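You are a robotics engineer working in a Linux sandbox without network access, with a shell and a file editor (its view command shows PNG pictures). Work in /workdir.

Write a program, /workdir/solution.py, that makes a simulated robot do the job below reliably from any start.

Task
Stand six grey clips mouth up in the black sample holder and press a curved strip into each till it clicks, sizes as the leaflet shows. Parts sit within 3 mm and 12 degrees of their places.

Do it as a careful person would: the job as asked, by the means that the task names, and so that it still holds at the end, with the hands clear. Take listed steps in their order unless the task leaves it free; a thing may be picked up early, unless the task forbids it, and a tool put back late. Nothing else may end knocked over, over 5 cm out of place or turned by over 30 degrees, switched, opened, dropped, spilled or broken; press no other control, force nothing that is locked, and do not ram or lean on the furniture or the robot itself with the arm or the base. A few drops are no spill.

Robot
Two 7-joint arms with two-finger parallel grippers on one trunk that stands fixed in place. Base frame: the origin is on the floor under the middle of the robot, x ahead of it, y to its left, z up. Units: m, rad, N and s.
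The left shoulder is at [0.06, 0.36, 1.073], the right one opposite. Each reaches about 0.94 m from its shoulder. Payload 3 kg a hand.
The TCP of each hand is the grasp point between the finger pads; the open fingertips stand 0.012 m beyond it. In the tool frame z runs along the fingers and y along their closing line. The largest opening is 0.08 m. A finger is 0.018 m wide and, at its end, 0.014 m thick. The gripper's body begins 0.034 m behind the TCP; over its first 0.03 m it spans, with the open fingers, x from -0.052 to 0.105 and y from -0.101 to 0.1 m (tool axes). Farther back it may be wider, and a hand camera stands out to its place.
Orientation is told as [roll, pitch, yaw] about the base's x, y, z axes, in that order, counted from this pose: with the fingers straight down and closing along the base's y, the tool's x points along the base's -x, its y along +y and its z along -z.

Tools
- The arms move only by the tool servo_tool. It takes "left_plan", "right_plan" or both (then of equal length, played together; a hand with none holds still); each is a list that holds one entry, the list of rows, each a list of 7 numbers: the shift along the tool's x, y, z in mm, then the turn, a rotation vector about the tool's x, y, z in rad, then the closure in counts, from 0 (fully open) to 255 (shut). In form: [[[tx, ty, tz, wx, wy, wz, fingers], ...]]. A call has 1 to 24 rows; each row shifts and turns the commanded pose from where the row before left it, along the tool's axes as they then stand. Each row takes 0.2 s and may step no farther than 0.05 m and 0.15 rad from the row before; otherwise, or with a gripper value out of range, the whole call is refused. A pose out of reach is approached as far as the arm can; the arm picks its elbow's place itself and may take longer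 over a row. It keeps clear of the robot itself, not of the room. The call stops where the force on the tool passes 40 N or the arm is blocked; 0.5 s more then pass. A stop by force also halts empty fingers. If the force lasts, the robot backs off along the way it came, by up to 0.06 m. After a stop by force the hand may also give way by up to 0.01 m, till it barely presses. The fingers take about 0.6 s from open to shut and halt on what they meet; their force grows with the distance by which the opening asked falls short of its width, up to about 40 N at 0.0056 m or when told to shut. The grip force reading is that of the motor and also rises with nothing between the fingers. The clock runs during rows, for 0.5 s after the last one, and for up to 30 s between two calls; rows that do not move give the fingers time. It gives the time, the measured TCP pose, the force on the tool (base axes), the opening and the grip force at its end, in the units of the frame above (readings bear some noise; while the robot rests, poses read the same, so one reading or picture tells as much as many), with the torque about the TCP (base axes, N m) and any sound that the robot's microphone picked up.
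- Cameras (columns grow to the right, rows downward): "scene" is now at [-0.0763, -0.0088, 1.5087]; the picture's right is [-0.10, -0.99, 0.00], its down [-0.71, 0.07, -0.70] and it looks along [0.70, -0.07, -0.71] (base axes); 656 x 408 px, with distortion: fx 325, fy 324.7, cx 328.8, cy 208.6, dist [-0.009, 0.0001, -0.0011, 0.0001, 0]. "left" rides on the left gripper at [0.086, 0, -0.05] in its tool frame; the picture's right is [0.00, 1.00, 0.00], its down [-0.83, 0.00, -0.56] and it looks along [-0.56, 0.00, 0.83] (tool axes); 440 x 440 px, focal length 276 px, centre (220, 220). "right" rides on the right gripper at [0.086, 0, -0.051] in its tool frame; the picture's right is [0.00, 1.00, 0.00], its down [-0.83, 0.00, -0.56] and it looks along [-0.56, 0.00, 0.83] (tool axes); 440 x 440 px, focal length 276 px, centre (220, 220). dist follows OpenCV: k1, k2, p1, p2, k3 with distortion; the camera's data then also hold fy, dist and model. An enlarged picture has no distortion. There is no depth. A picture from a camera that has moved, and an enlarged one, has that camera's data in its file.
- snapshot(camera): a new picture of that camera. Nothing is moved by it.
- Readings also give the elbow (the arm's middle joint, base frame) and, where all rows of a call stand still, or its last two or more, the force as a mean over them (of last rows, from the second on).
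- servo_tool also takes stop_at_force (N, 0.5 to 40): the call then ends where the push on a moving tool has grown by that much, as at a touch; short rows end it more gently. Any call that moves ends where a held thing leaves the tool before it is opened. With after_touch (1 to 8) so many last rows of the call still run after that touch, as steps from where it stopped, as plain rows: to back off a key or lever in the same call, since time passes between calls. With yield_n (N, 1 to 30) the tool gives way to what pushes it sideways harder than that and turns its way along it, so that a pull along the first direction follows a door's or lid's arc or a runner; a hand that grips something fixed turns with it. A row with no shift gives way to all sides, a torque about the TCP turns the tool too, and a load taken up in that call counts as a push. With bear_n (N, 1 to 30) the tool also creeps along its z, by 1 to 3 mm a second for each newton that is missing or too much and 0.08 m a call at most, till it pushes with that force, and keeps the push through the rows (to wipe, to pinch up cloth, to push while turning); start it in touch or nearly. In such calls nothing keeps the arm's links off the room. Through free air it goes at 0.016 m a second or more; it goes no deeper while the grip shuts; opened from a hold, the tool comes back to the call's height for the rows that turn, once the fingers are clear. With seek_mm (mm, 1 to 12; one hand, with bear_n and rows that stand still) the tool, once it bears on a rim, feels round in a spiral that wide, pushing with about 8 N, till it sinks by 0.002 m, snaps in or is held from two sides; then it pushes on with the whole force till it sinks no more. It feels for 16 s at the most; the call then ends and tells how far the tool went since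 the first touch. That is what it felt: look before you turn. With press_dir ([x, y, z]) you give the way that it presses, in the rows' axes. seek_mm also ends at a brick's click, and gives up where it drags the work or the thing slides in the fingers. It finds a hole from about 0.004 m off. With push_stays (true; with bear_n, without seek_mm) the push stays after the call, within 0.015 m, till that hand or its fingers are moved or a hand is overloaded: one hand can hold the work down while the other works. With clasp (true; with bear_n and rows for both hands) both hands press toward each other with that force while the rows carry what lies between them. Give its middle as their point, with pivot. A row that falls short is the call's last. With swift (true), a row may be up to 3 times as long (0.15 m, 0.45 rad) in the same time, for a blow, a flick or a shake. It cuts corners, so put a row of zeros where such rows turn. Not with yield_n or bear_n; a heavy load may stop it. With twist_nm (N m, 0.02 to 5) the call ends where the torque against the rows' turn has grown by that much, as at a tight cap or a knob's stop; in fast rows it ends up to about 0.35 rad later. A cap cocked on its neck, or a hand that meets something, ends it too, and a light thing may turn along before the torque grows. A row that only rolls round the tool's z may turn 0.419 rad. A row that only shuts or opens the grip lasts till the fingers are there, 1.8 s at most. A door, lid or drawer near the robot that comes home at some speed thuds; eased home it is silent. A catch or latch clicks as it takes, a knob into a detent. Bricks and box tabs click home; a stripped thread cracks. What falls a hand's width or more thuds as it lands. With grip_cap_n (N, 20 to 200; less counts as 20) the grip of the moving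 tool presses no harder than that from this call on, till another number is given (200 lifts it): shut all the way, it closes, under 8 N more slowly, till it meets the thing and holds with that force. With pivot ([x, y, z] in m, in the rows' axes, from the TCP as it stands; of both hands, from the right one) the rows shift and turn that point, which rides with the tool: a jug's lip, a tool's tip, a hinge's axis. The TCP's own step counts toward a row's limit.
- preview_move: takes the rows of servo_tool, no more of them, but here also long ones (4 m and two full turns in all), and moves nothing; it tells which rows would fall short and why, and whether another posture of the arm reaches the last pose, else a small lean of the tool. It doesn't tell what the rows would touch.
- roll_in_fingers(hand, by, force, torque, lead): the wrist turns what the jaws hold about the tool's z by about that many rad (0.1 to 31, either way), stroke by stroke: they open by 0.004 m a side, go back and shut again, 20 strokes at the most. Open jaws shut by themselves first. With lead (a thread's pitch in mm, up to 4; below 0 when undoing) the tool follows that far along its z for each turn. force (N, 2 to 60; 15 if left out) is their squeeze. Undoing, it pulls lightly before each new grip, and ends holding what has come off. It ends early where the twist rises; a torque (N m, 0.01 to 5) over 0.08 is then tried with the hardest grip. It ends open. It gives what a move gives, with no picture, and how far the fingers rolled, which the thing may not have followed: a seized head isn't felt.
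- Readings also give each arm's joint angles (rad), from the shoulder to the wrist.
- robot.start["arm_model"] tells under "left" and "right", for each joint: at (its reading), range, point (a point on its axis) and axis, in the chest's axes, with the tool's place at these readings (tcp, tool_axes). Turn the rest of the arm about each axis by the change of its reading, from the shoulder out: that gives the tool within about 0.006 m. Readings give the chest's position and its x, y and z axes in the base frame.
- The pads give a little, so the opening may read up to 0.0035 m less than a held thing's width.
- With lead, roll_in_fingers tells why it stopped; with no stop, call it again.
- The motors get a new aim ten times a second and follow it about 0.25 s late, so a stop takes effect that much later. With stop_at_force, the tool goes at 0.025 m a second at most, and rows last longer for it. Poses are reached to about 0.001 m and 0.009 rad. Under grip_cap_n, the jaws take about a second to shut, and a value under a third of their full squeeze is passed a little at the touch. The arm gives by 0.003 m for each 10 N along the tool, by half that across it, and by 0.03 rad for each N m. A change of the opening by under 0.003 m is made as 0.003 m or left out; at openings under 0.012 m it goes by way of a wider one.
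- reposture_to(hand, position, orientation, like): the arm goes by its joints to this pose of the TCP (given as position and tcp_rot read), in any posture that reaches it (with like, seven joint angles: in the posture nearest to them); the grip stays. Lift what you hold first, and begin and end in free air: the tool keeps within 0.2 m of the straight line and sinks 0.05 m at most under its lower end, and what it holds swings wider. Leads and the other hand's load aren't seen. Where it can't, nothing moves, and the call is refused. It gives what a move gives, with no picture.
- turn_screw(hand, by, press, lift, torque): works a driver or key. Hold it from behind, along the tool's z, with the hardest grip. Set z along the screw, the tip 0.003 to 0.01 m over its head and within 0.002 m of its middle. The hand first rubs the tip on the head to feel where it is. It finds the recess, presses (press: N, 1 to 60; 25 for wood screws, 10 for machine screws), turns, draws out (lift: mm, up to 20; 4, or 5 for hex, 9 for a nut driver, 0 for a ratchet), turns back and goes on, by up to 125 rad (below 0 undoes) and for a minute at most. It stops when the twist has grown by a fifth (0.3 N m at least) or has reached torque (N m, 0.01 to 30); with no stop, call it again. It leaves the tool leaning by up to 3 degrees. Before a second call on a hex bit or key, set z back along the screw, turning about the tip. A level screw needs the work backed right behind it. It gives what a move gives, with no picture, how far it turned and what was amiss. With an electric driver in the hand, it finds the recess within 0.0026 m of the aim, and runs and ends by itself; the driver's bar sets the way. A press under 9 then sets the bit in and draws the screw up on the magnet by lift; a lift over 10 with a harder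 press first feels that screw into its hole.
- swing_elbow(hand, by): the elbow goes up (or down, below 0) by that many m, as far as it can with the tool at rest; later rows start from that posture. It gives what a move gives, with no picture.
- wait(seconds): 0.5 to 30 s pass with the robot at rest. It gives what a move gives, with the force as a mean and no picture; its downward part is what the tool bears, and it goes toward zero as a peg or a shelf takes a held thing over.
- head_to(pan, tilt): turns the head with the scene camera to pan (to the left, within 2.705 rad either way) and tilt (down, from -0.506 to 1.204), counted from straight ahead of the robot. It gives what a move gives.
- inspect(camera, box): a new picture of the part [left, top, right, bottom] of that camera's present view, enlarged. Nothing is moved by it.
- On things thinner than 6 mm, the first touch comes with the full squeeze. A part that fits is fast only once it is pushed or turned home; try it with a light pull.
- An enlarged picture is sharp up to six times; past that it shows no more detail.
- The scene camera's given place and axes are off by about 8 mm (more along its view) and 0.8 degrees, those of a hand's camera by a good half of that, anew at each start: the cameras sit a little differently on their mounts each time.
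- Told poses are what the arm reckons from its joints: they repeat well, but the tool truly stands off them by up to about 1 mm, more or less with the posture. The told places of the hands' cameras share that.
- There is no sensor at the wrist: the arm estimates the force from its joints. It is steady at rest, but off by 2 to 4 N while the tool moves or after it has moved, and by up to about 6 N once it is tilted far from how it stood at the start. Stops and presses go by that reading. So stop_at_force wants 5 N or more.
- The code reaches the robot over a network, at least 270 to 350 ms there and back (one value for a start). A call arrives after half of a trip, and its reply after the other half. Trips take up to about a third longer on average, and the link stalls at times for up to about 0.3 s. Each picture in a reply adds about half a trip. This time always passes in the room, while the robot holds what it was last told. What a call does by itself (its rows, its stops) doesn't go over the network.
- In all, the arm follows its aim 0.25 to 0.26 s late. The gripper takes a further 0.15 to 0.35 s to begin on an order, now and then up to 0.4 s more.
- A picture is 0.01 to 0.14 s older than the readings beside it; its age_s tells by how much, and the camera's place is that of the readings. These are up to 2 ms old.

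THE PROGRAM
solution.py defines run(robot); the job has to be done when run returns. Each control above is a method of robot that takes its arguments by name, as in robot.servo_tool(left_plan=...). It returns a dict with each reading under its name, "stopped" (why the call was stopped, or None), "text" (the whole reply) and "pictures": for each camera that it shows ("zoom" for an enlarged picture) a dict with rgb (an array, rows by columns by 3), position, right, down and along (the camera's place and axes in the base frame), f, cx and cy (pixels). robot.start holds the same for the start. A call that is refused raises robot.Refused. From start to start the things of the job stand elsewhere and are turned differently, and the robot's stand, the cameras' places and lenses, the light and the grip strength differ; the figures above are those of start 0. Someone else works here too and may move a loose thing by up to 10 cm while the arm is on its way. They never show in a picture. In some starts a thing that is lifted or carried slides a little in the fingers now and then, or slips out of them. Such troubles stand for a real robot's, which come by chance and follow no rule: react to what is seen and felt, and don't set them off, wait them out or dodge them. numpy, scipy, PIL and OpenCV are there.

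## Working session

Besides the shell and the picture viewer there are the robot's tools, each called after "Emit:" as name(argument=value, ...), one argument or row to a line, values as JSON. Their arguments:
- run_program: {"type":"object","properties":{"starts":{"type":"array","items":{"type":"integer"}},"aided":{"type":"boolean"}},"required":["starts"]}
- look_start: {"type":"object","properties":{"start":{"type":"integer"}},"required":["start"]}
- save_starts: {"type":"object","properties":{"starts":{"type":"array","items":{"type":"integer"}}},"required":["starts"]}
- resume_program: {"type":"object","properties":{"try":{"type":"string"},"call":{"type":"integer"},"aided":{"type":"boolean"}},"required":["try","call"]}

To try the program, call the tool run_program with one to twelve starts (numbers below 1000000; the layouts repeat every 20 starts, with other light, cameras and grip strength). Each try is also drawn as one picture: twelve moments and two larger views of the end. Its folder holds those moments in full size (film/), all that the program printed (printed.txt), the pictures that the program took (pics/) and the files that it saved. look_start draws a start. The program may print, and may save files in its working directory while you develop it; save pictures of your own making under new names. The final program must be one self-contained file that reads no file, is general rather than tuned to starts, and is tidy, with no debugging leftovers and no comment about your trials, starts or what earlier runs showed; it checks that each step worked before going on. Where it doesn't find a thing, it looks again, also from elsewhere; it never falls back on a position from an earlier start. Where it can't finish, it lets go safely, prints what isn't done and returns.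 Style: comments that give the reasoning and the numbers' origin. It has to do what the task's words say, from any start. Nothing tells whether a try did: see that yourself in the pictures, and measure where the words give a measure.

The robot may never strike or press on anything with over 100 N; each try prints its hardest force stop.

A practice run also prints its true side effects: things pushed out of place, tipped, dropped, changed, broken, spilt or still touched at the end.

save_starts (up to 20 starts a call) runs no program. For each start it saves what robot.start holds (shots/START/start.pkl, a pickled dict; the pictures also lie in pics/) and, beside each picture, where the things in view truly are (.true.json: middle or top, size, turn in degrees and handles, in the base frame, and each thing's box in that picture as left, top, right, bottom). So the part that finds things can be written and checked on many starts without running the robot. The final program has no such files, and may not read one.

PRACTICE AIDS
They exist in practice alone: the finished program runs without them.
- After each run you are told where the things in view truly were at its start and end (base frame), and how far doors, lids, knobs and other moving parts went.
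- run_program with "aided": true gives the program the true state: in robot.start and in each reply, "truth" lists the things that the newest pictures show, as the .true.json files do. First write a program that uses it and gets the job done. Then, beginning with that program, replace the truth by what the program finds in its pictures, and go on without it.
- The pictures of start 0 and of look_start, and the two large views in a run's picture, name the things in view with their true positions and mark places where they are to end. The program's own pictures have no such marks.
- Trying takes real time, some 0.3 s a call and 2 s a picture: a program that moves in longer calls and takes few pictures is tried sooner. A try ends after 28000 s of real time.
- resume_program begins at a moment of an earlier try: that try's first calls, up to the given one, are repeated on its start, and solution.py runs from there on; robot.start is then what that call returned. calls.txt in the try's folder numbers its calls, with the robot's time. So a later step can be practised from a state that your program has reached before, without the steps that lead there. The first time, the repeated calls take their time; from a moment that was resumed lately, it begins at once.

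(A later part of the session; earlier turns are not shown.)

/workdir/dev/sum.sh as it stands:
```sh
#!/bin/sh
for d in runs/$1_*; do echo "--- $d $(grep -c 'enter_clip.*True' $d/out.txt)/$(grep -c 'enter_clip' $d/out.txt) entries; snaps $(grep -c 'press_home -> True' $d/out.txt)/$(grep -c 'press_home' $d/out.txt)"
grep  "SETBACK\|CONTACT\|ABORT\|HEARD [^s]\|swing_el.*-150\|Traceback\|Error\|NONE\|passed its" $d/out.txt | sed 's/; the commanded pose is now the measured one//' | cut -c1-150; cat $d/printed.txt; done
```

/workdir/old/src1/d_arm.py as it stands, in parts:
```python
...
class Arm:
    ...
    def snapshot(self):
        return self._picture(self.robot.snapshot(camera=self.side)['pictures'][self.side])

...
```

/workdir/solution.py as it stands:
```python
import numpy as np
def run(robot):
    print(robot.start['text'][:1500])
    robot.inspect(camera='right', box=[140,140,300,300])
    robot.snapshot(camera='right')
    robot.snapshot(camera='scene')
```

```bash
cd /workdir; python3 - <<'EOF'
import cv2,glob,numpy as np
ims=[]
for r in ('063_start127','064_start127'):
    f=sorted(glob.glob(f'runs/{r}/pics/*_zoom.png'),key=lambda f:int(f.split('/')[-1].split('_')[0]))[-1]
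    print(f)
    ims.append(cv2.resize(cv2.rotate(cv2.imread(f),cv2.ROTATE_180),(700,700),interpolation=cv2.INTER_CUBIC))
cv2.imwrite('pics/m.png',np.hstack(ims))
EOF
sed -n 1,200p src/b_shapes.py
```

```text
runs/063_start127/pics/482_zoom.png
runs/064_start127/pics/485_zoom.png
# ---------------------------------------------------------------------------
# The things' shapes, measured in enlarged pictures from several sides
# ---------------------------------------------------------------------------

# A way to grip a part: the closing line, the width, points (one per square mm) that the pads can press on,
# how far up from the fingertips the hold must reach, and the squeeze. A strip is pushed home by the pads' friction,
# so that takes the full squeeze; from end to end it would spring out under more than the gripper's least.
Pinch = collections.namedtuple('Pinch', 'line width touch depth squeeze', defaults=[2.0, 40])

CLIP_LEAN = 10  # a clip has 1 mm of play in its socket, so a strip's weight can tilt it this far


class Shape:
    """Points and tangents along a thing's edges, and the solid that it fills."""

    def __init__(self, points, tangents, solid=NOTHING):
        self.points, self.tangents, self.solid, self.hull = points, tangents, solid, solid
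        self.middle = (points.min(0) + points.max(0)) / 2
        self.radius = np.linalg.norm(points - self.middle, axis=1).max()

    def edges(self, eye):
        seen = in_sight(self.points, eye, self.solid)
        return self.points[seen], self.tangents[seen]


def along_lines(lines, spacing):
    """Points and tangents along the (start, end) lines."""
    points, tangents = [], []
    for start, end in np.array(lines, float):
        count = max(1, int(np.linalg.norm(end - start) / spacing))
        points.append(start + np.outer((np.arange(count) + 0.5) / count, end - start))
        tangents.append(np.tile(unit(end - start), (count, 1)))
    return np.vstack(points), np.vstack(tangents)


def box_edges(spacing, *spans):
    """Points, tangents and solid of boxes put together. An edge has one or three quarters round it filled."""
    solid, signs = boxes(*spans), list(itertools.product((-1, 1), repeat=2))
    lines = []
    for box, axis, (a, b) in itertools.product(solid, range(3), signs):
        half, second, third = np.roll(box[1:], axis, axis=0)
        lines.append(box[0] + a * second + b * third + [-half, half])
    points, tangents = along_lines(lines, spacing)
    filled = sum(inside(points + 0.07 * (a * np.roll(tangents, 1, 1) + b * np.roll(tangents, 2, 1)), solid)
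                 for a, b in signs)
    return points[filled % 2 == 1], tangents[filled % 2 == 1], solid


def mirrored(*spans):
    return [span for x0, x1, *rest in spans for span in ((x0, x1, *rest), (-x1, -x0, *rest))]


class ClipShape(Shape):
    """The origin is under the foot, x runs along the clip, z up to its mouth; the slotted face looks to -y.

    Clips and strips both have:
      pinches     the ways to grip it; the first is the one to fit it with
      grip_point  where the pads sit for that
      free_foot   how much must stay bare under the fingers: the socket's or the clip's height, and a gap
      twist       how far it may turn between the pads
      rests       (quarter turns still needed, side up) for each way in which it can lie
      fall        how far it may be let fall onto a rest
      doubles     the moves after which it looks nearly the same: turned over, or slid along its arc
    """

    name, size = 'clip', np.array([14.4, 4.4, 13.9])
    grip_point, free_foot, twist, fall = np.array([0, 0, 13.5]), 7.3, 20, 0.0
    rests = [(0, UP), *[(1, side * axis) for axis in np.eye(3)[:2] for side in (-1, 1)], (2, -UP)]

    def __init__(self):
        super().__init__(*box_edges(
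            0.5,
            *mirrored((5.87, 7.2, -2.2, 2.2, 0, 13.9),           # end posts
                      (3.85, 4.6, -1.72, 1.72, 0.55, 13.35),     # guides of the strip
                      (4.6, 5.87, -1.63, 1.63, 0.17, 1.43),      # bridges between them
                      (4.6, 5.87, -1.63, 1.63, 12.47, 13.73),
                      (2.17, 3.85, -1.72, -0.95, 1.94, 11.96)),  # outer ribs
            (-1.23, 1.23, -1.72, -0.95, 1.94, 11.96),            # middle rib
            (-3.85, 3.85, -1.72, -0.95, 11.96, 13.22),           # bars over and under the slots
            (-3.85, 3.85, -1.72, -0.95, 0.68, 1.94),
            (-3.85, 3.85, -0.95, 1.72, 0.68, 1.46),              # floor
            (-3.85, 3.85, 0.95, 1.72, 4.7, 9.77)))               # band across the back
        self.hull = boxes((-7.2, 7.2, -2.2, 2.2, 0, 13.9))
        self.doubles = [turned(turned(pose(), self.middle, (0, quarters, 0)), self.middle, (0, 0, half))
                        for quarters in range(0, 360, 90) for half in (0, 180)][1:]
        cells = np.mgrid[-6.5:7, -1.5:2, 0.45:13.9].reshape(3, -1).T
        self.pinches = [Pinch(-axis, width, np.unique(cells + np.outer((self.middle - cells) @ axis, axis), axis=0))
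                        for axis, width in zip(np.eye(3), self.size)]


class StripShape(Shape):
    """A straight foot and an arc. The origin is at the foot's end, z runs up it, the arc bends to +x.

    Lying with its arch up, it can be gripped for fitting at once. Lying on its arch, the pads reach below it
    once it is turned, so it has to fall the last bit.
    """

    WIDTH, THICKNESS, STRAIGHT, BEVEL = 7.4, 1.2, 12.0, 0.3
    grip_point, free_foot, twist, fall = np.array([2.2, 0, 22.0]), 15.8, 0, 10.0

    def __init__(self, name, bend_radius, sweep):
        self.name, self.bend_radius = name, bend_radius
        self.length = self.STRAIGHT + bend_radius * np.radians(sweep)
        middle, tangent, normal = self.profile((np.arange(8) + 0.5) / 8 * self.length)
        side = np.array([0.0, 1.0, 0.0])
        across = np.tile(side * self.WIDTH / 2, (8, 1))
        super().__init__(np.vstack([middle + across, middle - across]), np.vstack([tangent, tangent]),
                         np.stack([middle, normal * self.THICKNESS / 2, across, tangent * self.length / 16], 1))
        line = self.profile(np.linspace(0, self.length, int(2 * self.length)))[0]
        chord, bulge = line[-1], np.cross(unit(line[-1]), side)
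        # By its edges; or, once it has fallen on an edge, from end to end or by its faces. There the arc spans
        # the flat pad (9 mm to each side), and the height of that span adds to the width.
        spine, bow = np.outer(np.linspace(-3.6, 3.6, 24), side), 9 ** 2 / (2 * bend_radius)
        points, _, normals = self.profile(np.arange(self.STRAIGHT + 3, self.length, 7))
        self.pinches = [Pinch(side, self.WIDTH, line),
                        Pinch(unit(chord), np.linalg.norm(chord) + 0.8, chord / 2 + spine, 4.0, 20),
                        Pinch(np.array([1.0, 0, 0]), self.THICKNESS, np.mgrid[0:1, -3:4, 0.5:12].reshape(3, -1).T),
                        *[Pinch(normal, self.THICKNESS + bow, point - normal * bow / 2 + spine, 4.0)
                          for point, normal in zip(points, normals)]]
        self.rests = [(0, bulge), (1, side), (1, -side), (2, -bulge)]
        centre = np.array([bend_radius, 0, self.STRAIGHT])
        self.doubles = [turned(turned(pose(), chord / 2, half * bulge), centre, (0, slide, 0))
                        for half in (0, 180) for slide in range(-24, 25, 12)]
        # The room under it, once it is fitted and perhaps leans over with its clip.
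        pieces = np.vstack([corners(placed(pose(rotation=turn(y=lean)), self.solid)) for lean in (0, CLIP_LEAN)])
        self.eaves = boxes(*[(low[0], high[0], low[1], high[1], -10, low[2] + self.THICKNESS)
                             for low, high in zip(pieces.min(1), pieces.max(1))])

    def profile(self, lengths):
        """The middle line's points, tangents and outward normals at lengths from the foot."""
        bend = np.maximum(lengths - self.STRAIGHT, 0) / self.bend_radius
        sin, cos, zero = np.sin(bend), np.cos(bend), np.zeros_like(bend)
        rise = np.minimum(lengths, self.STRAIGHT) + self.bend_radius * sin
        return np.c_[self.bend_radius * (1 - cos), zero, rise], np.c_[sin, zero, cos], np.c_[-cos, zero, sin]

    def edges(self, eye):
        """The outline from the eye: the outermost corners of each cross section and of both ends."""
        half_width, half_thick, across = self.WIDTH / 2, self.THICKNESS / 2, np.array([0.0, 1.0, 0.0])
        middle, tangent, normal = self.profile(np.arange(0.6, self.length - 0.5, 0.5))
        corners = np.array([(a * (half_width - cut), b * (half_thick - self.BEVEL + cut))
                            for a in (-1, 1) for b in (-1, 1) for cut in (0, self.BEVEL)])
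        section = corners[None, :, :1] * across + corners[None, :, 1:] * normal[:, None]
        sideways = np.einsum('ijk,ik->ij', section, np.cross(tangent, eye - middle))
        rows = np.arange(len(middle))
        points = [middle + section[rows, pick(sideways, axis=1)] for pick in (np.argmin, np.argmax)]
        tangents = [tangent, tangent]
        for end, way, face, outward in zip(*self.profile(np.array([0, self.length])), (-1, 1)):
            side = -np.sign((eye - end) @ face) * np.sign((eye - end) @ way * outward)
            points.append(end + side * half_thick * face + np.outer(np.linspace(-2.8, 2.8, 16), across))
            tangents.append(np.tile(across, (16, 1)))
        return np.vstack(points), np.vstack(tangents)


CLIP = ClipShape()
STRIPS = [StripShape('short strip', 22.5, 66), StripShape('medium strip', 27.7, 80),
          StripShape('long strip', 33.8, 98)]
SHAPES = [CLIP, *STRIPS]

# Holder and racks: the origin is on top of the plate amid the row of six, y runs along the row.
# The holder has a tab at each end, and its hull takes in the screw heads on them.
ROW = 90.0 - 36.0 * np.arange(6)
HOLDER_HEIGHT, RACK_HEIGHT, SOCKET_HEIGHT = 8.0, 6.0, 5.8
SOCKETS = [(-5.6, 5.6, y - 10.6, y + 10.6, 0, SOCKET_HEIGHT) for y in ROW]
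SOCKET = Shape(*box_edges(0.7, (-5.6, 5.6, -10.6, 10.6, 0, SOCKET_HEIGHT)))
HOLDER = Shape(*box_edges(2.0, (-25.5, 19.5, -116, 116, -HOLDER_HEIGHT, 0), *SOCKETS,
                          (-12, 12, 116, 139, -HOLDER_HEIGHT, -4), (-12, 12, -139, -116, -HOLDER_HEIGHT, -4)))
HOLDER.hull = np.vstack([HOLDER.solid, boxes((-4.7, 4.7, 124, 134, -4, 0), (-4.7, 4.7, -134, -124, -4, 0))])
CLIP_RACK = Shape(*box_edges(2.0, (-12, 12, -108, 108, -RACK_HEIGHT, 0), *SOCKETS))
STRIP_RACK = Shape(*box_edges(2.0, (-14, 14, -108.5, 108.5, -RACK_HEIGHT, 0),
                              *[(-4, 4, y - 7.3, y + 7.3, 0, 7) for y in ROW]))


def resting(shape, up, spot):
    """The frame of a part that rests on the spot with this side up."""
    rotation = Rotation.align_vectors([UP], [up])[0].as_matrix()
    middle = rotation @ shape.middle
    return pose(spot - [middle[0], middle[1], (corners(shape.hull) @ up).min()], rotation)
```

View /workdir/pics/m.png

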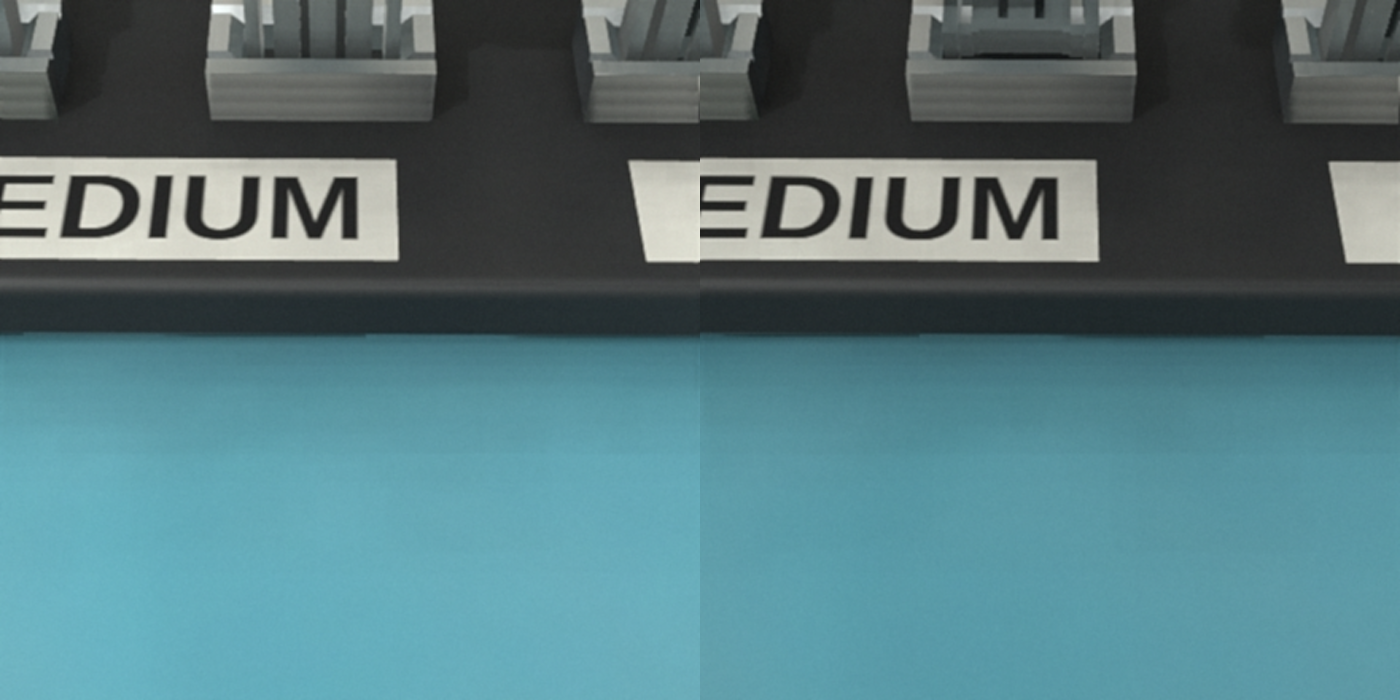

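```bash
cd /workdir; cat dev/wrap.py; cat dev/dbg.py | head -80; ls -d runs/05*_start*/log.pkl | wc -l; ls -d runs/*/log.pkl | tail -40 | tr '\n' ' '
```

```text
import functools,traceback,time as _time
def _fmt(p): 
    f=p.frame; return f"{p.shape.name} at {p.middle} up={f[2,:3]} yaw={heading(f[:3,0]):.0f}"
def trace(owner,name,before=None,after=None):
    fn=getattr(owner,name) if owner else globals()[name]
    def w(*a,**k):
        if before: say(name,before(*a,**k))
        t0=_time.process_time(); r=fn(*a,**k)
        if after: say(name,'->',after(r,*a,**k),'(%.1fs)'%(_time.process_time()-t0))
        return r
    if owner: setattr(owner,name,w)
    else: globals()[name]=w
trace(None,'examine',after=lambda r,w,p,s:f"{p} => {_fmt(r) if r else None} q={LAST.get('m')}")
_mp=match_parts
def match_parts(bench,shapes,pictures,spot,leaning):
    r=_mp(bench,shapes,pictures,spot,leaning)
    if r:
        m=max(r,key=lambda m:m.evidence); LAST['m']='%.2f/%.0f rival %.0f n=%d%s'%(m.support,m.evidence,max([o.evidence for o in r if angle_between(o.frame,m.frame)>30 or o.shape is not m.shape],default=0),len(pictures),' lean'*leaning)
        for p in pictures: _mark(tied(p,m.shape,m.frame),m.shape,m.frame,m.support)
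    else: LAST['m']='nothing n=%d'%len(pictures)
    return r
trace(None,'read_row',after=lambda r,*a,**k:[m and m.name[0] for m in r])
trace(None,'read_rack',after=lambda r,w:[(p.shape.name[0],int(p.middle[1])) for p in w.bench.parts if p.shape is not CLIP])
trace(None,'find_bench',after=lambda B,r,A:f"{B.holder[:3,3]} yaw {B.yaw:.2f} lim {B.limits.ravel()} mount {A.mount}")
trace(None,'grey_patches',after=lambda r,*a:len(r))
trace(Planner,'next_move',after=lambda r,s,p,g,sl:f"{_fmt(p)} slack {sl}: "+(f"w={r[0].pinch.width} pick {stance_of(p.frame@r[0].tool)} to {'GOAL' if r[1] is g else stance_of(r[1]@r[0].tool)}" if r else 'NONE'))
trace(Worker,'pick',after=lambda r,w,p,g:f"q={LAST['q']} {p.middle} w={w.arm.opening:.1f} dev {difference(g.tool,w.grip.tool)} j {w.arm.reply['right_joint angles']}")
_nh=Worker.note_held
def nh(self,frame):
    import sys
    who=sys._getframe(1).f_code.co_name
    say(who,'moved by',difference(self.held_frame,frame),'free fit',difference(frame,self.part.frame)[:3] if who=='hover' else '','q',LAST['q'],'F',self.arm.force,'w %.1f'%self.arm.opening); _nh(self,frame)
Worker.note_held=nh
trace(Worker,'align',after=lambda r,w,t,p,tol:apply(t,p)-apply(w.arm.tool,p))
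trace(Worker,'lower',after=lambda r,w,d,**k:f"{r:.1f}/{d:.1f} F={w.arm.force}"+foot(w))
def foot(w):
    if not w.part: return ''
    p=apply(inverse(w.bench.holder),w.held_frame[:3,3]); p[1]-=ROW[np.argmin(abs(ROW-p[1]))]; return f" foot {p}"
JOB=[]
_sk=Arm.seek
def sk(self,*a):
    w=JOB[-1].worker; a0=self.aim.copy(); _sk(self,*a); t=self.reply['text']; say('SEEK',foot(w),'F',self.force,'stance',self.stance-a0,'|',t[:t.find('time:')].replace('\n',' ')[:400],[k for k in self.reply if not k.startswith(('left','right'))])
    if w.part: self.close_up(w.held_frame[:3,3],14)
Arm.seek=sk
trace(Job,'press_home',after=lambda r,j:f"{r} F={j.arm.force} foot z {j.worker.held_frame[2,3]-j.bench.holder[2,3]:.1f}")
trace(Job,'seen_fitted',after=lambda r,j,p,i,pic:f"{r} {p.shape.name} {i} q={LAST['q']} {difference(j.bench.goal(p.shape,i),p.frame)}")
_cl=Worker.check_load
def cl(self):
    if self.part and not self.holds(self.grip.pinch): say('opening',self.arm.opening,'for',self.grip.pinch.width)
    _cl(self)
Worker.check_load=cl
trace(Planner,'nudge_for',after=lambda r,s,p:f'{_fmt(p)} {r}')
trace(Worker,'nudge',after=lambda r,w,a,b:w.arm.stance)
_run=run
def run(robot):
    try: _run(robot)
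    except Abort as a: say('ABORT',a)
    except Exception: say(traceback.format_exc()); raise
    finally: say('END'); save()

import io,base64
class _P(pickle.Pickler):
    def persistent_id(self,o):
        if isinstance(o,Shape): return ('shape',SHAPES.index(o))
        if o is _P.robot: return ('robot',0)
        if isinstance(o,type) and o.__name__ in ('Job','Arm','Worker','Planner','Bench','Part','Grip','Pinch'): return ('class',o.__name__)
class _U(pickle.Unpickler):
    def persistent_load(self,k): return SHAPES[k[1]] if k[0]=='shape' else _P.robot if k[0]=='robot' else globals()[k[1]]
def dump_state(job):
    _P.robot=job.robot; r=job.arm.reply; job.arm.reply={k:v for k,v in r.items() if k!='pictures'}
    b=io.BytesIO(); _P(b).dump(job); job.arm.reply=r; note('state',state=b.getvalue())
def load_state(robot,data):
    _P.robot=robot; return _U(io.BytesIO(base64.b64decode(data))).load()
_adv=Job.advance
def adv(self,*a):
    JOB[:]=[self]; dump_state(self); say('== STEP',a[0].name,a[1]); return _adv(self,*a)
Job.advance=adv

_fo=Arm.follow
def fo(self,*a,**k):
    import sys
    r=_fo(self,*a,**k)
    if sys._getframe(1).f_code.co_name=='feel': say('  feel',foot(JOB[-1].worker),'roll %.1f'%self.stance[5],'F',self.force,'STOPPED' if r else '')
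    return r
Arm.follow=fo
trace(Job,'enter_clip',after=lambda r,j,m,roll:(r,j.arm.close_up(m[:3,3],14) and ''))
_sh=Arm.shift
def sh(self,*a,**k):
    import sys
    r=_sh(self,*a,**k)
    if sys._getframe(1).f_code.co_name=='press_home': say('  press',foot(JOB[-1].worker),'F',self.force,'pitch %.1f'%self.stance[4],'STOPPED' if r else '')
    return r
Arm.shift=sh
trace(Arm,'swing_elbow',after=lambda r,a,h:(h,a.reply['right_joint angles']))
_ro=Worker.routes
def ro(self,goal):
    for r in _ro(self,goal):
        if self.part: say('carry',self.part.shape.name,'tip height %.0f'%(max(s[2] for s in sum(r,[]))-self.bench.height-12),'legs',[len(l) for l in r])
        yield r
Worker.routes=ro
trace(Worker,'sink',after=lambda r,w,p,wd:(r,wd,(w.held_frame-p)[:3,3]))
import pickle
LOG=[]
OUT=open('out.txt','w')
np.set_printoptions(suppress=True,linewidth=200,precision=2)
NOW={'t':0,'setbacks':0}
LAST={'q':None}
class Abort(BaseException): pass
MAX_SETBACKS,MAX_TIME=5,2200
def say(*a): print('%6.1f'%NOW['t'],*a,file=OUT,flush=True)
def note(name,**kw): LOG.append(dict(name=name,t=NOW['t'],**kw))
_enlarge=Arm.enlarge
def _enl(self,*a,**k):
    import sys
    p=_enlarge(self,*a,**k); f=sys._getframe(1)
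    while f.f_code.co_name in("close_up","<listcomp>","<genexpr>","view","look_at","w"): f=f.f_back
    p.entry=dict(name=f.f_code.co_name,t=NOW['t'],side=self.side,rgb=p.rgb.astype(np.uint8),told=p.told,frame=p.frame,focal=p.focal,centre=p.centre,blockers=p.blockers,drawn=[],tool=self.tool,opening=self.opening,text='',fits=[])
    LOG.append(p.entry); return p
Arm.enlarge=_enl
_read=Arm._read
def _rd(self,reply):
    _read(self,reply); NOW['t']=reply['time']
    if reply.get('stopped'): say('STOP',self.side,self.tool[:3,3],self.force,reply['stopped'][30:95])
    for ln in reply['text'].split('\n'):
        if 'leant' in ln or 'touch' in ln and 'since' not in ln: say('CONTACT',ln,self.stance if hasattr(self,'aim') else '')
    if reply.get('heard'): say('HEARD',reply['heard'])
    if NOW['t']>MAX_TIME: raise Abort('time')
Arm._read=_rd
_reaches=Arm.reaches
def _rch(self,stances):
    r=_reaches(self,stances)
    if not r: say('unreachable',np.round(stances[-1]))
    return r
Arm.reaches=_rch
def _mark(p,shape,frame,q):
    if hasattr(p,'entry'):
        p.entry['drawn']=p.entry['drawn'][-3:]+[p.outline(shape,frame)[1]]; p.entry['text']+=' %.2f'%q; p.entry['frame']=p.frame
        p.entry['fits'].append((getattr(shape,'name','thing'),frame,p.frame,p.blockers))
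_locate=locate
def locate(shape,frames,pictures,*a,**k):
    r=_locate(shape,frames,pictures,*a,**k); LAST['q']=round(float(r[0]),2)
    for p in pictures: _mark(p,shape,r[1],r[0])
    return r
_recognise=recognise
def recognise(shape,frames,pictures,*a,**k):
    r=_recognise(shape,frames,pictures,*a,**k); m=max(r,key=lambda m:m.evidence)
    LAST['q']='%.2f/%.0f rival %.0f n=%d'%(m.support,m.evidence,max([o.evidence for o in r if angle_between(o.frame,m.frame)>30],default=0),len(pictures))
    for p in pictures: _mark(tied(p,shape,m.frame),shape,m.frame,m.support)
    return r
_init=Setback.__init__
def _si(self,*a):
    _init(self,*a); say('SETBACK',*a,'q',LAST['q']); NOW['setbacks']+=1
    if NOW['setbacks']>=MAX_SETBACKS: raise Abort('setbacks')
Setback.__init__=_si
def save(): pickle.dump(LOG,open('log.pkl','wb'))
def truth(robot):
    T=robot.snapshot(camera='scene').get('truth'); return T['things'] if isinstance(T,dict) else T

_go=Arm.go
def _g(self,*stances,**k):
    try: return _go(self,*stances,**k)
    finally:
        if abs(self.stance-stances[-1]).max()>2.5: say('OFF',self.stance,'want',stances[-1],self.reply[self.side+'_joint angles'],self.opening,self.reply['text'][-200:].replace('\n',' ') if self.reply['stopped'] is None else '')
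Arm.go=_g
_ar=Arm.arrives
def _arr(self,*stances,**k):
    r=_ar(self,*stances,**k)
    if not r: say('SHORT by',self.stance-stances[-1],'want',stances[-1],self.reply[self.side+'_joint angles'])
    return r
Arm.arrives=_arr
26
runs/044_start62/log.pkl runs/044_start72/log.pkl runs/044_start79/log.pkl runs/044_start99/log.pkl runs/045_start99/log.pkl runs/046_start99/log.pkl runs/047_start99/log.pkl runs/048_start72/log.pkl runs/049_start72/log.pkl runs/050_start72/log.pkl runs/051_start99/log.pkl runs/052_start99/log.pkl runs/053_start100/log.pkl runs/053_start101/log.pkl runs/053_start102/log.pkl runs/053_start103/log.pkl runs/053_start104/log.pkl runs/053_start105/log.pkl runs/054_start103/log.pkl runs/055_start103/log.pkl runs/056_start106/log.pkl runs/056_start107/log.pkl runs/056_start108/log.pkl runs/056_start109/log.pkl runs/056_start110/log.pkl runs/056_start111/log.pkl runs/056_start112/log.pkl runs/057_start113/log.pkl runs/057_start114/log.pkl runs/057_start115/log.pkl runs/057_start116/log.pkl runs/057_start117/log.pkl runs/057_start118/log.pkl runs/057_start119/log.pkl runs/059_start125/log.pkl runs/060_start121/log.pkl runs/060_start122/log.pkl runs/060_start123/log.pkl runs/060_start125/log.pkl runs/061_start125/log.pkl 
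```

```bash
cd /workdir; for f in runs/05[67]_start*/out.txt; do echo "== $f"; grep -B1 -A3 "press_home ->" $f | grep -E "press_home|seen_fitted" | cut -c1-130 | awk '{$1="";printf "%s |", $0} /seen_fitted/{print ""}' | sed 's/press_home -> True//; s/seen_fitted -> True//; s/([0-9.]*s)//g' | cut -c1-150; done | head -100
```

```text
== runs/056_start106/out.txt
  F=[-3.2 -1. 27.1] foot z 1.1  |  short strip 0 q=0.98 [ 0.57 -0.14 0. -0.44 -1.6 0.16]  |
  F=[-6.2 -2.9 21.4] foot z 1.2  |  short strip 1 q=0.97 [ 0.87 -0.39 0. -0.43 -0.19 0.97]  |
  F=[-1.2 -1.1 16.5] foot z 1.4  |  medium strip 2 q=0.99 [-1.89 -0.33 0. -0.23 4.86 0.4 ]  |
  F=[-0.8 -0.3 1.6] foot z 2.3  |  medium strip 3 q=0.97 [-1.09 0.13 0. -0.24 4.46 0.91]  |
  F=[-2.5 -0.6 2.7] foot z 1.9  |  long strip 4 q=0.98 [-1.21 -0.08 0. -0.3 5.2 0.1 ]  |
  F=[-2.6 0.5 3.3] foot z 1.6  |  long strip 5 q=1.0 [-1. 0.34 0. -0.25 4.89 -0.26]  |
== runs/056_start107/out.txt
  F=[-0.9 0.9 24.1] foot z 1.4  |  short strip 0 q=0.98 [ 0.55 -0.41 0. -0.17 -1.85 -0.46]  |
  F=[-6.3 -1.7 22. ] foot z 1.3  |  short strip 1 q=0.96 [ 0.17 -0.39 0. 0.01 -0.09 0.16]  |
  F=[-5.2 -1.5 14.1] foot z 1.4  |  medium strip 2 q=0.99 [-0.36 0.45 0. 0.1 -0.91 0.41]  |
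  F=[-2.2 -1.9 10.2] foot z 1.5  |  medium strip 3 q=0.93 [-0.96 -0.21 0. 0.02 4.45 0.12]  |
  F=[-5.6 -0.3 12. ] foot z 1.6  |  long strip 4 q=0.96 [-0.19 -0.37 0. 0.03 2.84 0.35]  |
  F=[-5.7 -1. 12.5] foot z 1.8  |  long strip 5 q=0.98 [-1.61 0.29 0. -0.09 4.73 -0.18]  |
== runs/056_start108/out.txt
  F=[ 0.3 1.2 20.8] foot z 1.6  |  short strip 0 q=0.96 [ 0.32 -0.36 0. -0.17 -0.07 0.5 ]  |
  F=[-5.5 -1.7 22.4] foot z 1.1  |  short strip 1 q=0.98 [ 0.39 0.51 0. 0.06 -0.32 -0.46]  |
  F=[0.3 1.1 0.3] foot z 2.2  |  medium strip 2 q=0.98 [-2.1 -0.17 0. -0.29 5.62 0.16]  |
  F=[-1.2 2.8 9.6] foot z 1.5  |  medium strip 3 q=0.97 [-1.75 -0.6 0. -0.23 5.11 0.25]  |
  F=[-0.4 0.4 10.7] foot z 1.7  |  long strip 4 q=0.97 [-0.95 -0.5 0. -0.01 4.47 -0.11]  |
  F=[-0.2 -0.4 -0.9] foot z 1.9  |  long strip 5 q=1.0 [-0.78 -0.44 0. 0.11 5.04 0.44]  |
== runs/056_start109/out.txt
  F=[-6.1 -3.7 21.5] foot z 1.5  |  short strip 0 q=0.99 [ 0.87 0.43 0. 0.12 -2.33 -0.04]  |
  F=[-5. -2.3 27. ] foot z 1.1  |  short strip 1 q=0.97 [ 0.52 -0.42 0. -0.09 -1.7 -0.11]  |
  F=[-5.9 -2.6 13.4] foot z 1.2  |  medium strip 2 q=0.98 [ 1.09 0.38 0. -0.14 -4.03 -0.27]  |
  F=[-1. -0.1 0.5] foot z 1.7  |  medium strip 3 q=0.96 [-0.33 -0.18 0. 0.27 3.32 0.54]  |
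  F=[-0.3 0. 0.5] foot z 1.8  |  long strip 4 q=0.97 [-0.7 0.19 0. -0.01 5.12 0.06]  |
  F=[-5.1 0. 13.4] foot z 1.7  |  long strip 5 q=0.99 [-1.47 0.48 0. 0.18 4.7 0.5 ]  |
== runs/056_start110/out.txt
  F=[ 0.6 2. 22.3] foot z 0.9  |  short strip 0 q=0.99 [ 0.34 -0.22 0. -0.03 -0.67 0.48]  |
  F=[-2.3 -0.6 11.6] foot z 1.5  |  short strip 1 q=0.99 [ 1.5 -0.25 0. 0.07 4.84 1.05]  |
  F=[-0.7 -1. 8.7] foot z 1.5  |  medium strip 2 q=0.96 [-1.94 -0.47 0. -0.25 5.18 0.38]  |
  F=[-5.1 -1. 13.1] foot z 1.4  |  medium strip 3 q=0.99 [-0.84 -0.55 0. -0.18 3.48 0.6 ]  |
  F=[-3.2 -0.5 8.3] foot z 1.6  |  long strip 4 q=1.0 [-0.34 -0.16 0. 0.13 3.16 0.3 ]  |
  F=[-1.7 -3.4 10.1] foot z 1.1  |  long strip 5 q=0.99 [-0.81 0.25 0. -0.26 3.06 0.1 ]  |
== runs/056_start111/out.txt
  F=[-6.5 -1.5 14.8] foot z 1.2  |  short strip 0 q=0.98 [ 1.02 0.41 0. -0.01 -1.3 0.21]  |
  F=[-2.2 0.5 23. ] foot z 0.7  |  short strip 1 q=0.98 [ 0.49 -0.33 0. -0.12 -1.24 -0.06]  |
  F=[-5.2 -1.1 11.9] foot z 1.9  |  medium strip 2 q=0.97 [-0.84 0.36 0. 0.03 3.8 0.26]  |
  F=[-4.7 -0.5 10.2] foot z 1.7  |  medium strip 3 q=0.96 [-0.42 -0.46 0. -0.17 2.19 -0.08]  |
  F=[-2.4 1.7 0.7] foot z 1.9  |  long strip 4 q=0.95 [-0.76 -0.33 0. 0.11 4.29 0.54]  |
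  F=[-3.9 1.2 0.1] foot z 2.4  |  long strip 5 q=0.99 [-0.71 -0.39 0. -0.08 3.58 0.02]  |
== runs/056_start112/out.txt
  F=[-6. -4. 15.9] foot z 1.4  |  short strip 0 q=0.99 [ 0.86 0.36 0. 0.08 -1.2 -1.31]  |
  F=[-5.6 -3.5 20.8] foot z 1.1  |  short strip 1 q=1.0 [ 0.5 -0.36 0. 0.26 -1.79 -0.27]  |
  F=[-0.3 -0.6 -0.1] foot z 1.8  |  medium strip 2 q=0.98 [-1.32 0.01 0. 0.41 3.98 0.32]  |
  F=[-1.2 -0.3 1.2] foot z 1.7  |  medium strip 3 q=0.97 [ 0.07 -0.22 0. 0.11 -2.7 -0.25]  |
  F=[ 0.7 -0.7 15.1] foot z 1.5  |  long strip 4 q=0.96 [-0.11 -0.37 0. 0.16 2.81 -0.04]  |
  F=[-0.8 -0.9 9.7] foot z 1.8  |  long strip 5 q=0.99 [-1.3 0.35 0. 0.15 4.6 -0.27]  |
== runs/057_start113/out.txt
  F=[-1.3 0.2 15.4] foot z 1.4  |  short strip 0 q=0.96 [ 0.59 -0.39 0. 0.05 -2.41 0.29]  |
  F=[-2. -1.3 18.1] foot z 1.4  |  short strip 1 q=0.99 [ 1.14 -0.36 0. 0.08 5.84 0.23]  |
  F=[-0.7 -1.2 12.2] foot z 1.5  |  medium strip 2 q=0.96 [-1.73 0.42 0. 0.07 4.48 -0.18]  |
  F=[-5.3 -0.6 15. ] foot z 1.7  |  medium strip 3 q=0.98 [-1.71 -0.35 0. 0.11 4.45 0.09]  |
  F=[-1.2 -0.8 10.3] foot z 1.6  |  long strip 4 q=0.95 [ 0.15 -0.28 0. 0.02 1.43 0.13]  |
  F=[-4.3 -1.5 12.7] foot z 1.6  |  long strip 5 q=1.0 [-1.52 0.44 0. 0.07 4.84 -0.09]  |
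== runs/057_start114/out.txt
  F=[ 0.9 -0.2 15.7] foot z 0.7  |  short strip 0 q=0.99 [ 0.42 -0.18 0. 0.22 -0.66 0.48]  |
  F=[ 1. -1.2 16.6] foot z 1.5  |  short strip 1 q=1.0 [ 0.44 0.44 0. 0.03 -1. -0.38]  |
  F=[-2.8 -0.9 14.6] foot z 1.3  |  medium strip 2 q=0.98 [-1.53 -0.57 0. -0.19 5.57 -0.23]  |
  F=[-2. -0.6 14.2] foot z 1.3  |  medium strip 3 q=0.97 [-0.92 -0.56 0. -0.03 3.22 0.22]  |
  F=[-2. -0.8 15. ] foot z 1.2  |  long strip 4 q=0.99 [-0.3 0.27 0. -0.09 3.25 -0.22]  |
  F=[ 0. -1.2 1.5] foot z 1.8  |  long strip 5 q=1.0 [-0.55 0.37 0. 0.25 4.19 0.32]  |
== runs/057_start115/out.txt
  F=[-0.6 -4.7 25.5] foot z 1.2  |  short strip 0 q=0.97 [ 0.3 0.25 0. -0.36 -0.84 -0.16]  |
  F=[ 1.3 -2. 12.4] foot z 1.7  |  short strip 1 q=0.96 [ 0.23 0.19 0. -0.3 -0.2 0.15]  |
  F=[-1.4 -1.4 9.2] foot z 1.5  |  medium strip 2 q=0.98 [-2.09 0.21 0. -0.47 4.85 -0.03]  |
  F=[ 0.6 0.2 -2.2] foot z 1.7  |  medium strip 3 q=0.97 [-1.63 -0.19 0. -0.28 5.11 -0.17]  |
  F=[ 1. -1.2 -1.6] foot z 2.0  |  long strip 4 q=0.97 [ 0.3 0.36 0. -0.06 2.43 0.02]  |
  F=[ 0.6 -0.8 -2.1] foot z 2.3  |  long strip 5 q=0.99 [-1.2 -0.38 0. -0.04 4.51 0.37]  |
== runs/057_start116/out.txt
  F=[-3.2 -4.1 28.9] foot z 0.9  |  short strip 0 q=0.85 [-0.98 -0.53 0. -0.69 -2.62 -0.59]  |
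  F=[-5.4 -2.8 15.5] foot z 1.4  |  short strip 1 q=0.81 [ 0.84 0.38 0. -0.3 -2.64 0.54]  |
  F=[-2.8 -1.3 14.6] foot z 1.4  |  medium strip 2 q=0.97 [-1.1 -0.4 0. -0.17 3.63 0.42]  |
  F=[-2.3 -1.4 12.7] foot z 1.9  |  medium strip 3 q=0.99 [-0.5 -0.3 0. 0.1 3.23 0.9 ]  |
  F=[-2.2 -0.4 15.8] foot z 1.2  |  long strip 4 q=0.96 [ 0.93 -0.38 0. -0.17 1.62 0.08]  |
  F=[-4. 0.2 18.1] foot z 1.5  |  long strip 5 q=0.98 [-1.33 -0.47 0. -0.25 4.18 0.45]  |
== runs/057_start117/out.txt
  F=[-3.7 -1.9 16.8] foot z 1.3  |  short strip 0 q=0.99 [ 0.91 0.39 0. 0.11 -1.95 -0.16]  |
  F=[-1.6 -1.5 16.1] foot z 1.4  |  short strip 1 q=0.98 [ 0.46 0.32 0. 0.21 -1.45 0.12]  |
  F=[-1.9 1.6 13.2] foot z 1.4  |  medium strip 2 q=1.0 [-1.21 -0.29 0. 0.05 4.63 -0.34]  |
  F=[0.7 0.7 1.9] foot z 1.8  |  medium strip 3 q=0.96 [-0.69 -0.23 0. 0.15 4.25 0.39]  |
  F=[-0.6 2.4 13.7] foot z 1.4  |  long strip 4 q=0.95 [-0.03 -0.31 0. 0.16 2.47 -0.03]  |
  F=[1.5 2.2 0.6] foot z 1.7  |  long strip 5 q=0.96 [-1.62 0.13 0. 0.04 5.07 -0.48]  |
== runs/057_start118/out.txt
  F=[-1.6 -5. 15.4] foot z 1.1  |  short strip 0 q=0.98 [ 0.66 0.37 0. -0.02 -2.2 -0.76]  |
  F=[-1. -2.3 9.2] foot z 1.3  |  short strip 1 q=0.85 [ 0.48 0.32 0. -0.1 5.44 0.02]  |
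  F=[-0.6 -1.8 10. ] foot z 1.7  |  medium strip 2 q=1.0 [-1.12 0.48 0. -0.03 4.35 0.26]  |
  F=[-1.2 0.1 -0.8] foot z 1.5  |  medium strip 3 q=0.99 [-0.17 0.39 0. -0.04 2.97 1.05]  |
  F=[ 1.7 -2.5 -2.5] foot z 2.0  |  long strip 4 q=1.0 [-0.75 0.32 0. 0.05 4.59 0.55]  |
  F=[-2.9 -1.9 6.8] foot z 1.8  |  long strip 5 q=0.97 [-0.53 0.29 0. -0.32 2.27 -0.61]  |
== runs/057_start119/out.txt
  F=[ 0.3 0.1 23.5] foot z 1.3  |  short strip 0 q=0.99 [ 0.4 -0.38 0. -0.12 -1.39 -0.36]  |
  F=[-1.2 2.4 23.8] foot z 0.9  |  short strip 1 q=0.96 [ 0.82 -0.28 0. -0.02 -2.92 -0.46]  |
  F=[-0.7 0.2 0.3] foot z 2.0  |  medium strip 2 q=0.98 [-0.99 0.39 0. -0.05 3.86 0.03]  |
  F=[-4.3 -2.7 15.9] foot z 1.3  |  medium strip 3 q=0.99 [-1. 0.43 0. 0.08 4.12 0.26]  |
  F=[-0.7 0.8 0.8] foot z 1.8  |  long strip 4 q=0.97 [-0.32 0. 0. -0.11 2.38 -0.32]  |
  F=[0.3 0.5 0.8] foot z 1.8  |  long strip 5 q=0.98 [-0.49 -0.34 0. -0.28 1.59 -0.66]  |
```

```bash
cd /workdir; grep -n -B14 -A3 "press_home ->" runs/056_start107/out.txt | sed -n 1,60p | cut -c1-170
```

```text
123- 359.3   feel  foot [ 0.31 -1.61 10.7 ] roll 7.1 F [-1.6  1.9 -0.6] 
124- 361.1   feel  foot [-0.66 -0.27 10.52] roll 0.1 F [-1.3 -0.4 -0.2] 
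125- 362.6   feel  foot [-0.65 -0.44  5.62] roll 0.2 F [-1.1 -1.3 -0.8] 
126- 365.0 STOP right [ 612.2 -109.8  779. ] [-2.1  0.7  0.5]  the force on the tool changed by as much as was asked; the comma
127- 365.0   feel  foot [-0.36 -0.24  2.82] roll 0.2 F [-2.1  0.7  0.5] STOPPED
128- 365.0 enter_clip -> (np.True_, '') (0.0s)
129- 366.7   press  foot [ 0.14 -0.04  2.72] F [-2.3  0.5  3.7] pitch -8.0 
130- 367.9   press  foot [ 0.13 -0.08  2.71] F [-1.6  1.   6.8] pitch -8.2 
131- 369.1   press  foot [0.23 0.02 2.71] F [-2.4  0.6 10.8] pitch -8.2 
132- 370.4   press  foot [0.31 0.02 2.9 ] F [-2.  -0.2 14.4] pitch -8.4 
133- 371.6   press  foot [0.46 0.18 2.89] F [-2.5  0.5 18. ] pitch -8.5 
134- 372.8   press  foot [0.52 0.28 2.78] F [-1.8 -0.3 21.2] pitch -8.6 
135- 374.1 HEARD snap
136- 374.1   press  foot [0.18 0.33 1.38] F [-0.9  0.9 24.1] pitch -8.7 
137: 374.1 press_home -> True F=[-0.9  0.9 24.1] foot z 1.4 (0.0s)
138- 378.4 seen_fitted -> True short strip 0 q=0.98 [ 0.55 -0.41  0.   -0.17 -1.85 -0.46] (0.0s)
139- 378.4 == STEP short strip 1
140- 378.4 next_move -> short strip at [ 709.98 -256.63  763.  ] up=[-0.05  0.    1.  ] yaw=-0 slack 0.0: w=7.4 pick [ 708.23 -256.63  775.14   -0.02   -5.      0.  ] to 
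--
152- 410.0   feel  foot [ 1.04 -1.76 10.89] roll 6.8 F [-2.5  1.3  0.8] 
153- 411.8   feel  foot [-0.56 -0.91  9.8 ] roll -0.1 F [-1.3 -0.6 -1.2] 
154- 413.2   feel  foot [ 0.56 -0.3   9.99] roll -0.1 F [-2.7 -1.7  5.8] 
155- 415.5   feel  foot [-1.26 -0.66  5.3 ] roll -0.0 F [-1.6  0.6 -0.1] 
156- 417.9 STOP right [ 612.9 -146.5  780.2] [-2.2 -0.5 -0.6]  the force on the tool changed by as much as was asked; the comma
157- 417.9   feel  foot [ 0.14 -0.85  3.  ] roll -0.0 F [-2.2 -0.5 -0.6] STOPPED
158- 417.9 enter_clip -> (np.True_, '') (0.1s)
159- 419.6   press  foot [ 0.24 -0.81  2.9 ] F [-3.4 -1.1  3.2] pitch -8.0 
160- 420.8   press  foot [ 0.24 -0.6   2.8 ] F [-5.1 -1.8  7.6] pitch -8.0 
161- 422.1   press  foot [ 0.3  -0.45  2.79] F [-5.6 -1.  11.3] pitch -8.1 
162- 423.3   press  foot [ 0.3  -0.45  2.69] F [-7.1 -1.6 15.5] pitch -8.1 
163- 424.5   press  foot [ 0.56 -0.29  2.58] F [-7.5 -0.6 19. ] pitch -8.2 
164- 425.8 HEARD snap
165- 425.8   press  foot [ 0.72 -0.39  1.28] F [-6.3 -1.7 22. ] pitch -8.3 
166: 425.8 press_home -> True F=[-6.3 -1.7 22. ] foot z 1.3 (0.0s)
167- 429.7 seen_fitted -> True short strip 1 q=0.96 [ 0.17 -0.39  0.    0.01 -0.09  0.16] (0.0s)
168- 429.7 == STEP medium strip 2
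169- 429.7 next_move -> medium strip at [ 714.48 -184.63  766.71] up=[-0.05  0.    1.  ] yaw=-0 slack 0.0: w=7.4 pick [ 707.26 -184.63  775.06   -0.02   -5.      0.  ] to
--
178- 451.5 hover moved by [-1.33 -0.78 -0.01  0.32  0.   -0.01] free fit [-0.21  0.    0.16] q 0.9 F [-2.6 -0.7 -0.5] w 6.7
179- 451.5 seen_fitted -> True clip 2 q=0.83 [ 0.09 -0.    0.   -0.28  0.01 -0.19] (0.0s)
180- 455.5 align -> [-0.46 -0.17 -0.7 ] (0.0s)
181- 457.8   feel  foot [ 0.54 -1.53 11.3 ] roll 6.5 F [-2.3 -0.6  0.6] 
182- 459.6   feel  foot [-0.36  0.12 11.11] roll -0.4 F [-0.9  0.  -0.5] 
183- 461.0   feel  foot [0.04 0.23 6.41] roll -0.4 F [-2.5 -0.7  0. ] 
184- 463.4 STOP right [ 612.7 -181.3  780.8] [-1.4 -1.5  0.1]  the force on the tool changed by as much as was asked; the comma
185- 463.4   feel  foot [0.04 0.33 3.01] roll -0.4 F [-1.4 -1.5  0.1] STOPPED
186- 463.4 enter_clip -> (np.True_, '') (0.1s)
187- 465.2   press  foot [0.24 0.33 2.91] F [-2.8 -2.   4.5] pitch -8.1 
188- 466.4   press  foot [0.2  0.28 2.8 ] F [-3.7 -0.9  8.1] pitch -8.2 
189- 467.6   press  foot [0.24 0.43 2.71] F [-6.  -3.1 13. ] pitch -8.1 
190- 468.9 HEARD snap
191- 468.9   press  foot [0.3  0.28 1.4 ] F [-5.2 -1.5 14.1] pitch -8.2 
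192: 468.9 press_home -> True F=[-5.2 -1.5 14.1] foot z 1.4 (0.0s)
193- 473.1 seen_fitted -> True medium strip 2 q=0.99 [-0.36  0.45  0.    0.1  -0.91  0.41] (0.0s)
194- 473.1 == STEP medium strip 3
195- 473.1 next_move -> medium strip at [ 714.45 -292.63  766.7 ] up=[-0.05  0.    1.  ] yaw=-0 slack 0.0: w=7.4 pick [ 707.17 -292.63  774.98   -0.02    3.      0.  ] to
--
203- 494.4 carry medium strip tip height 47 legs [3, 1]
204- 497.4 hover moved by [-0.39 -0.88 -0.   -0.01  0.    0.03] free fit [-0.35  0.    0.33] q 0.88 F [-2.8  0.2 -0.5] w 6.7
205- 497.4 seen_fitted -> True clip 3 q=0.86 [ 0.32  0.17  0.    0.69 -0.02  0.02] (0.0s)
```

```bash
cd /workdir; cat > /tmp/x.py <<'EOF'
import numpy as np
LIFT=%s
def run(robot):
    def go(dz,c=255,**k):
        n=max(1,int(abs(dz)/1.2+0.99)) if abs(dz)<8 else 3
        r=robot.servo_tool(right_plan=[[[0,0,dz/n,0,0,0,c]]*n],**k)
        print(round(dz,2),c,np.round(1000*np.array(r['right_position']),1),r['right_ft_force'],r['right_width']); return r
    z=1000*robot.start['right_position'][2]; aim=z
    for _ in range(2): r=go(2); aim-=2
    z=1000*r['right_position'][2]
    go(aim-(z+LIFT))
    go(0,255*(1-15.4/80),grip_cap_n=40)
    go(-25,255*(1-15.4/80))
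    robot.snapshot(camera='right')
EOF
sed 's/%s/0.0/' /tmp/x.py > solution.py
```

```text
(no output)
```

Emit:
resume_program(
  try="062_start127",
  call=433,
)

```text
start 127: the program ran to its end; ended at 605 s after 6 calls; force stops 0; side effects: none; picture: runs/065_start127/film.png
truly, at the start (base frame, m): upright grey clip middle [0.653, -0.1, 0.747], turned -78.0 degrees; upright grey clip middle [0.61, -0.017, 0.747], turned 109.0 degrees; upright grey clip middle [0.55, -0.056, 0.747], turned 74.0 degrees; upright grey clip middle [0.644, -0.361, 0.747], turned -179.0 degrees; upright grey clip middle [0.665, -0.173, 0.747], turned -155.0 degrees; upright grey clip middle [0.655, -0.265, 0.747], turned 34.0 degrees; short sample strip middle [0.712, -0.254, 0.762], turned -90.0 degrees; short sample strip middle [0.712, -0.146, 0.762], turned -90.0 degrees; medium sample strip middle [0.717, -0.29, 0.765], turned -90.0 degrees; medium sample strip middle [0.717, -0.182, 0.765], turned -90.0 degrees; long sample strip middle [0.725, -0.11, 0.768], turned -90.0 degrees; long sample strip middle [0.725, -0.218, 0.768], turned -90.0 degrees; white sample box lid flap middle [0.495, 0.06, 0.741], turned to 0.0 degrees (shut 90.0, open 0.0); white sample box left lid wing middle [0.61, 0.153, 0.741], turned to 0.0 degrees (shut 90.0, open 0.0); white sample box lid middle [0.495, 0.156, 0.741], turned to 0.0 degrees (shut 90.0, open 0.0); yellow packet middle [0.7, 0.152, 0.75], turned -85.0 degrees
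truly, at the end (base frame, m): upright grey clip middle [0.61, -0.11, 0.755], turned -90.0 degrees; upright grey clip middle [0.61, -0.254, 0.755], turned -90.0 degrees; upright grey clip middle [0.611, -0.218, 0.755], turned -90.0 degrees; upright grey clip middle [0.61, -0.29, 0.755], turned -90.0 degrees; upright grey clip middle [0.61, -0.145, 0.755], turned -90.0 degrees; upright grey clip middle [0.611, -0.181, 0.755], turned -90.0 degrees; short sample strip middle [0.617, -0.145, 0.766], turned -90.0 degrees; medium sample strip middle [0.625, -0.218, 0.768], turned -90.0 degrees; medium sample strip middle [0.625, -0.181, 0.768], turned -90.0 degrees; long sample strip middle [0.725, -0.11, 0.768], turned -90.0 degrees; long sample strip middle [0.725, -0.218, 0.768], turned -90.0 degrees; leaflet middle [0.844, -0.23, 0.873], turned -90.0 degrees; white sample box lid flap middle [0.495, 0.06, 0.741], turned to 0.0 degrees (shut 90.0, open 0.0); white sample box right front ear middle [0.369, 0.469, 0.741], turned to -0.0 degrees (shut 90.0, open 0.0); white sample box right side middle [0.369, 0.362, 0.741], turned to 0.0 degrees (shut 90.0, open 0.0); white sample box front wall middle [0.495, 0.468, 0.741], turned to -0.0 degrees (shut 90.0, open 0.0)
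truly, parts that move: white sample box lid flap turns from 90 (shut) to 0 (open) degrees: 0 at the start, 0 to 0 on the way, 0 at the end; white sample box left lid wing turns from 90 (shut) to 0 (open) degrees: 0 at the start, 0 to 0 on the way, 0 at the end; white sample box lid turns from 90 (shut) to 0 (open) degrees: 0 at the start, 0 to 0 on the way, 0 at the end; white sample box right front ear turns from 90 (shut) to 0 (open) degrees: -0 at the start, -0 to -0 on the way, -0 at the end; white sample box right side turns from 90 (shut) to 0 (open) degrees: 0 at the start, 0 to 0 on the way, 0 at the end; white sample box front wall turns from 90 (shut) to 0 (open) degrees: -0 at the start, -0 to -0 on the way, -0 at the end
2 255 [ 611.4 -218.1  778.5] [-1.4, -0.2, 1.7] 0.0068
2 255 [ 611.4 -218.2  778.5] [-1.8, 1.1, 5.0] 0.0068
-3.3 255 [ 611.3 -218.2  778.6] [0.8, 0.1, -0.6] 0.0068
0 205.9125 [ 611.3 -218.2  778.6] [0.9, -0.2, -1.1] 0.0158
-25 205.9125 [ 610.7 -218.5  803.1] [1.6, 1.5, -2.0] 0.0158
```

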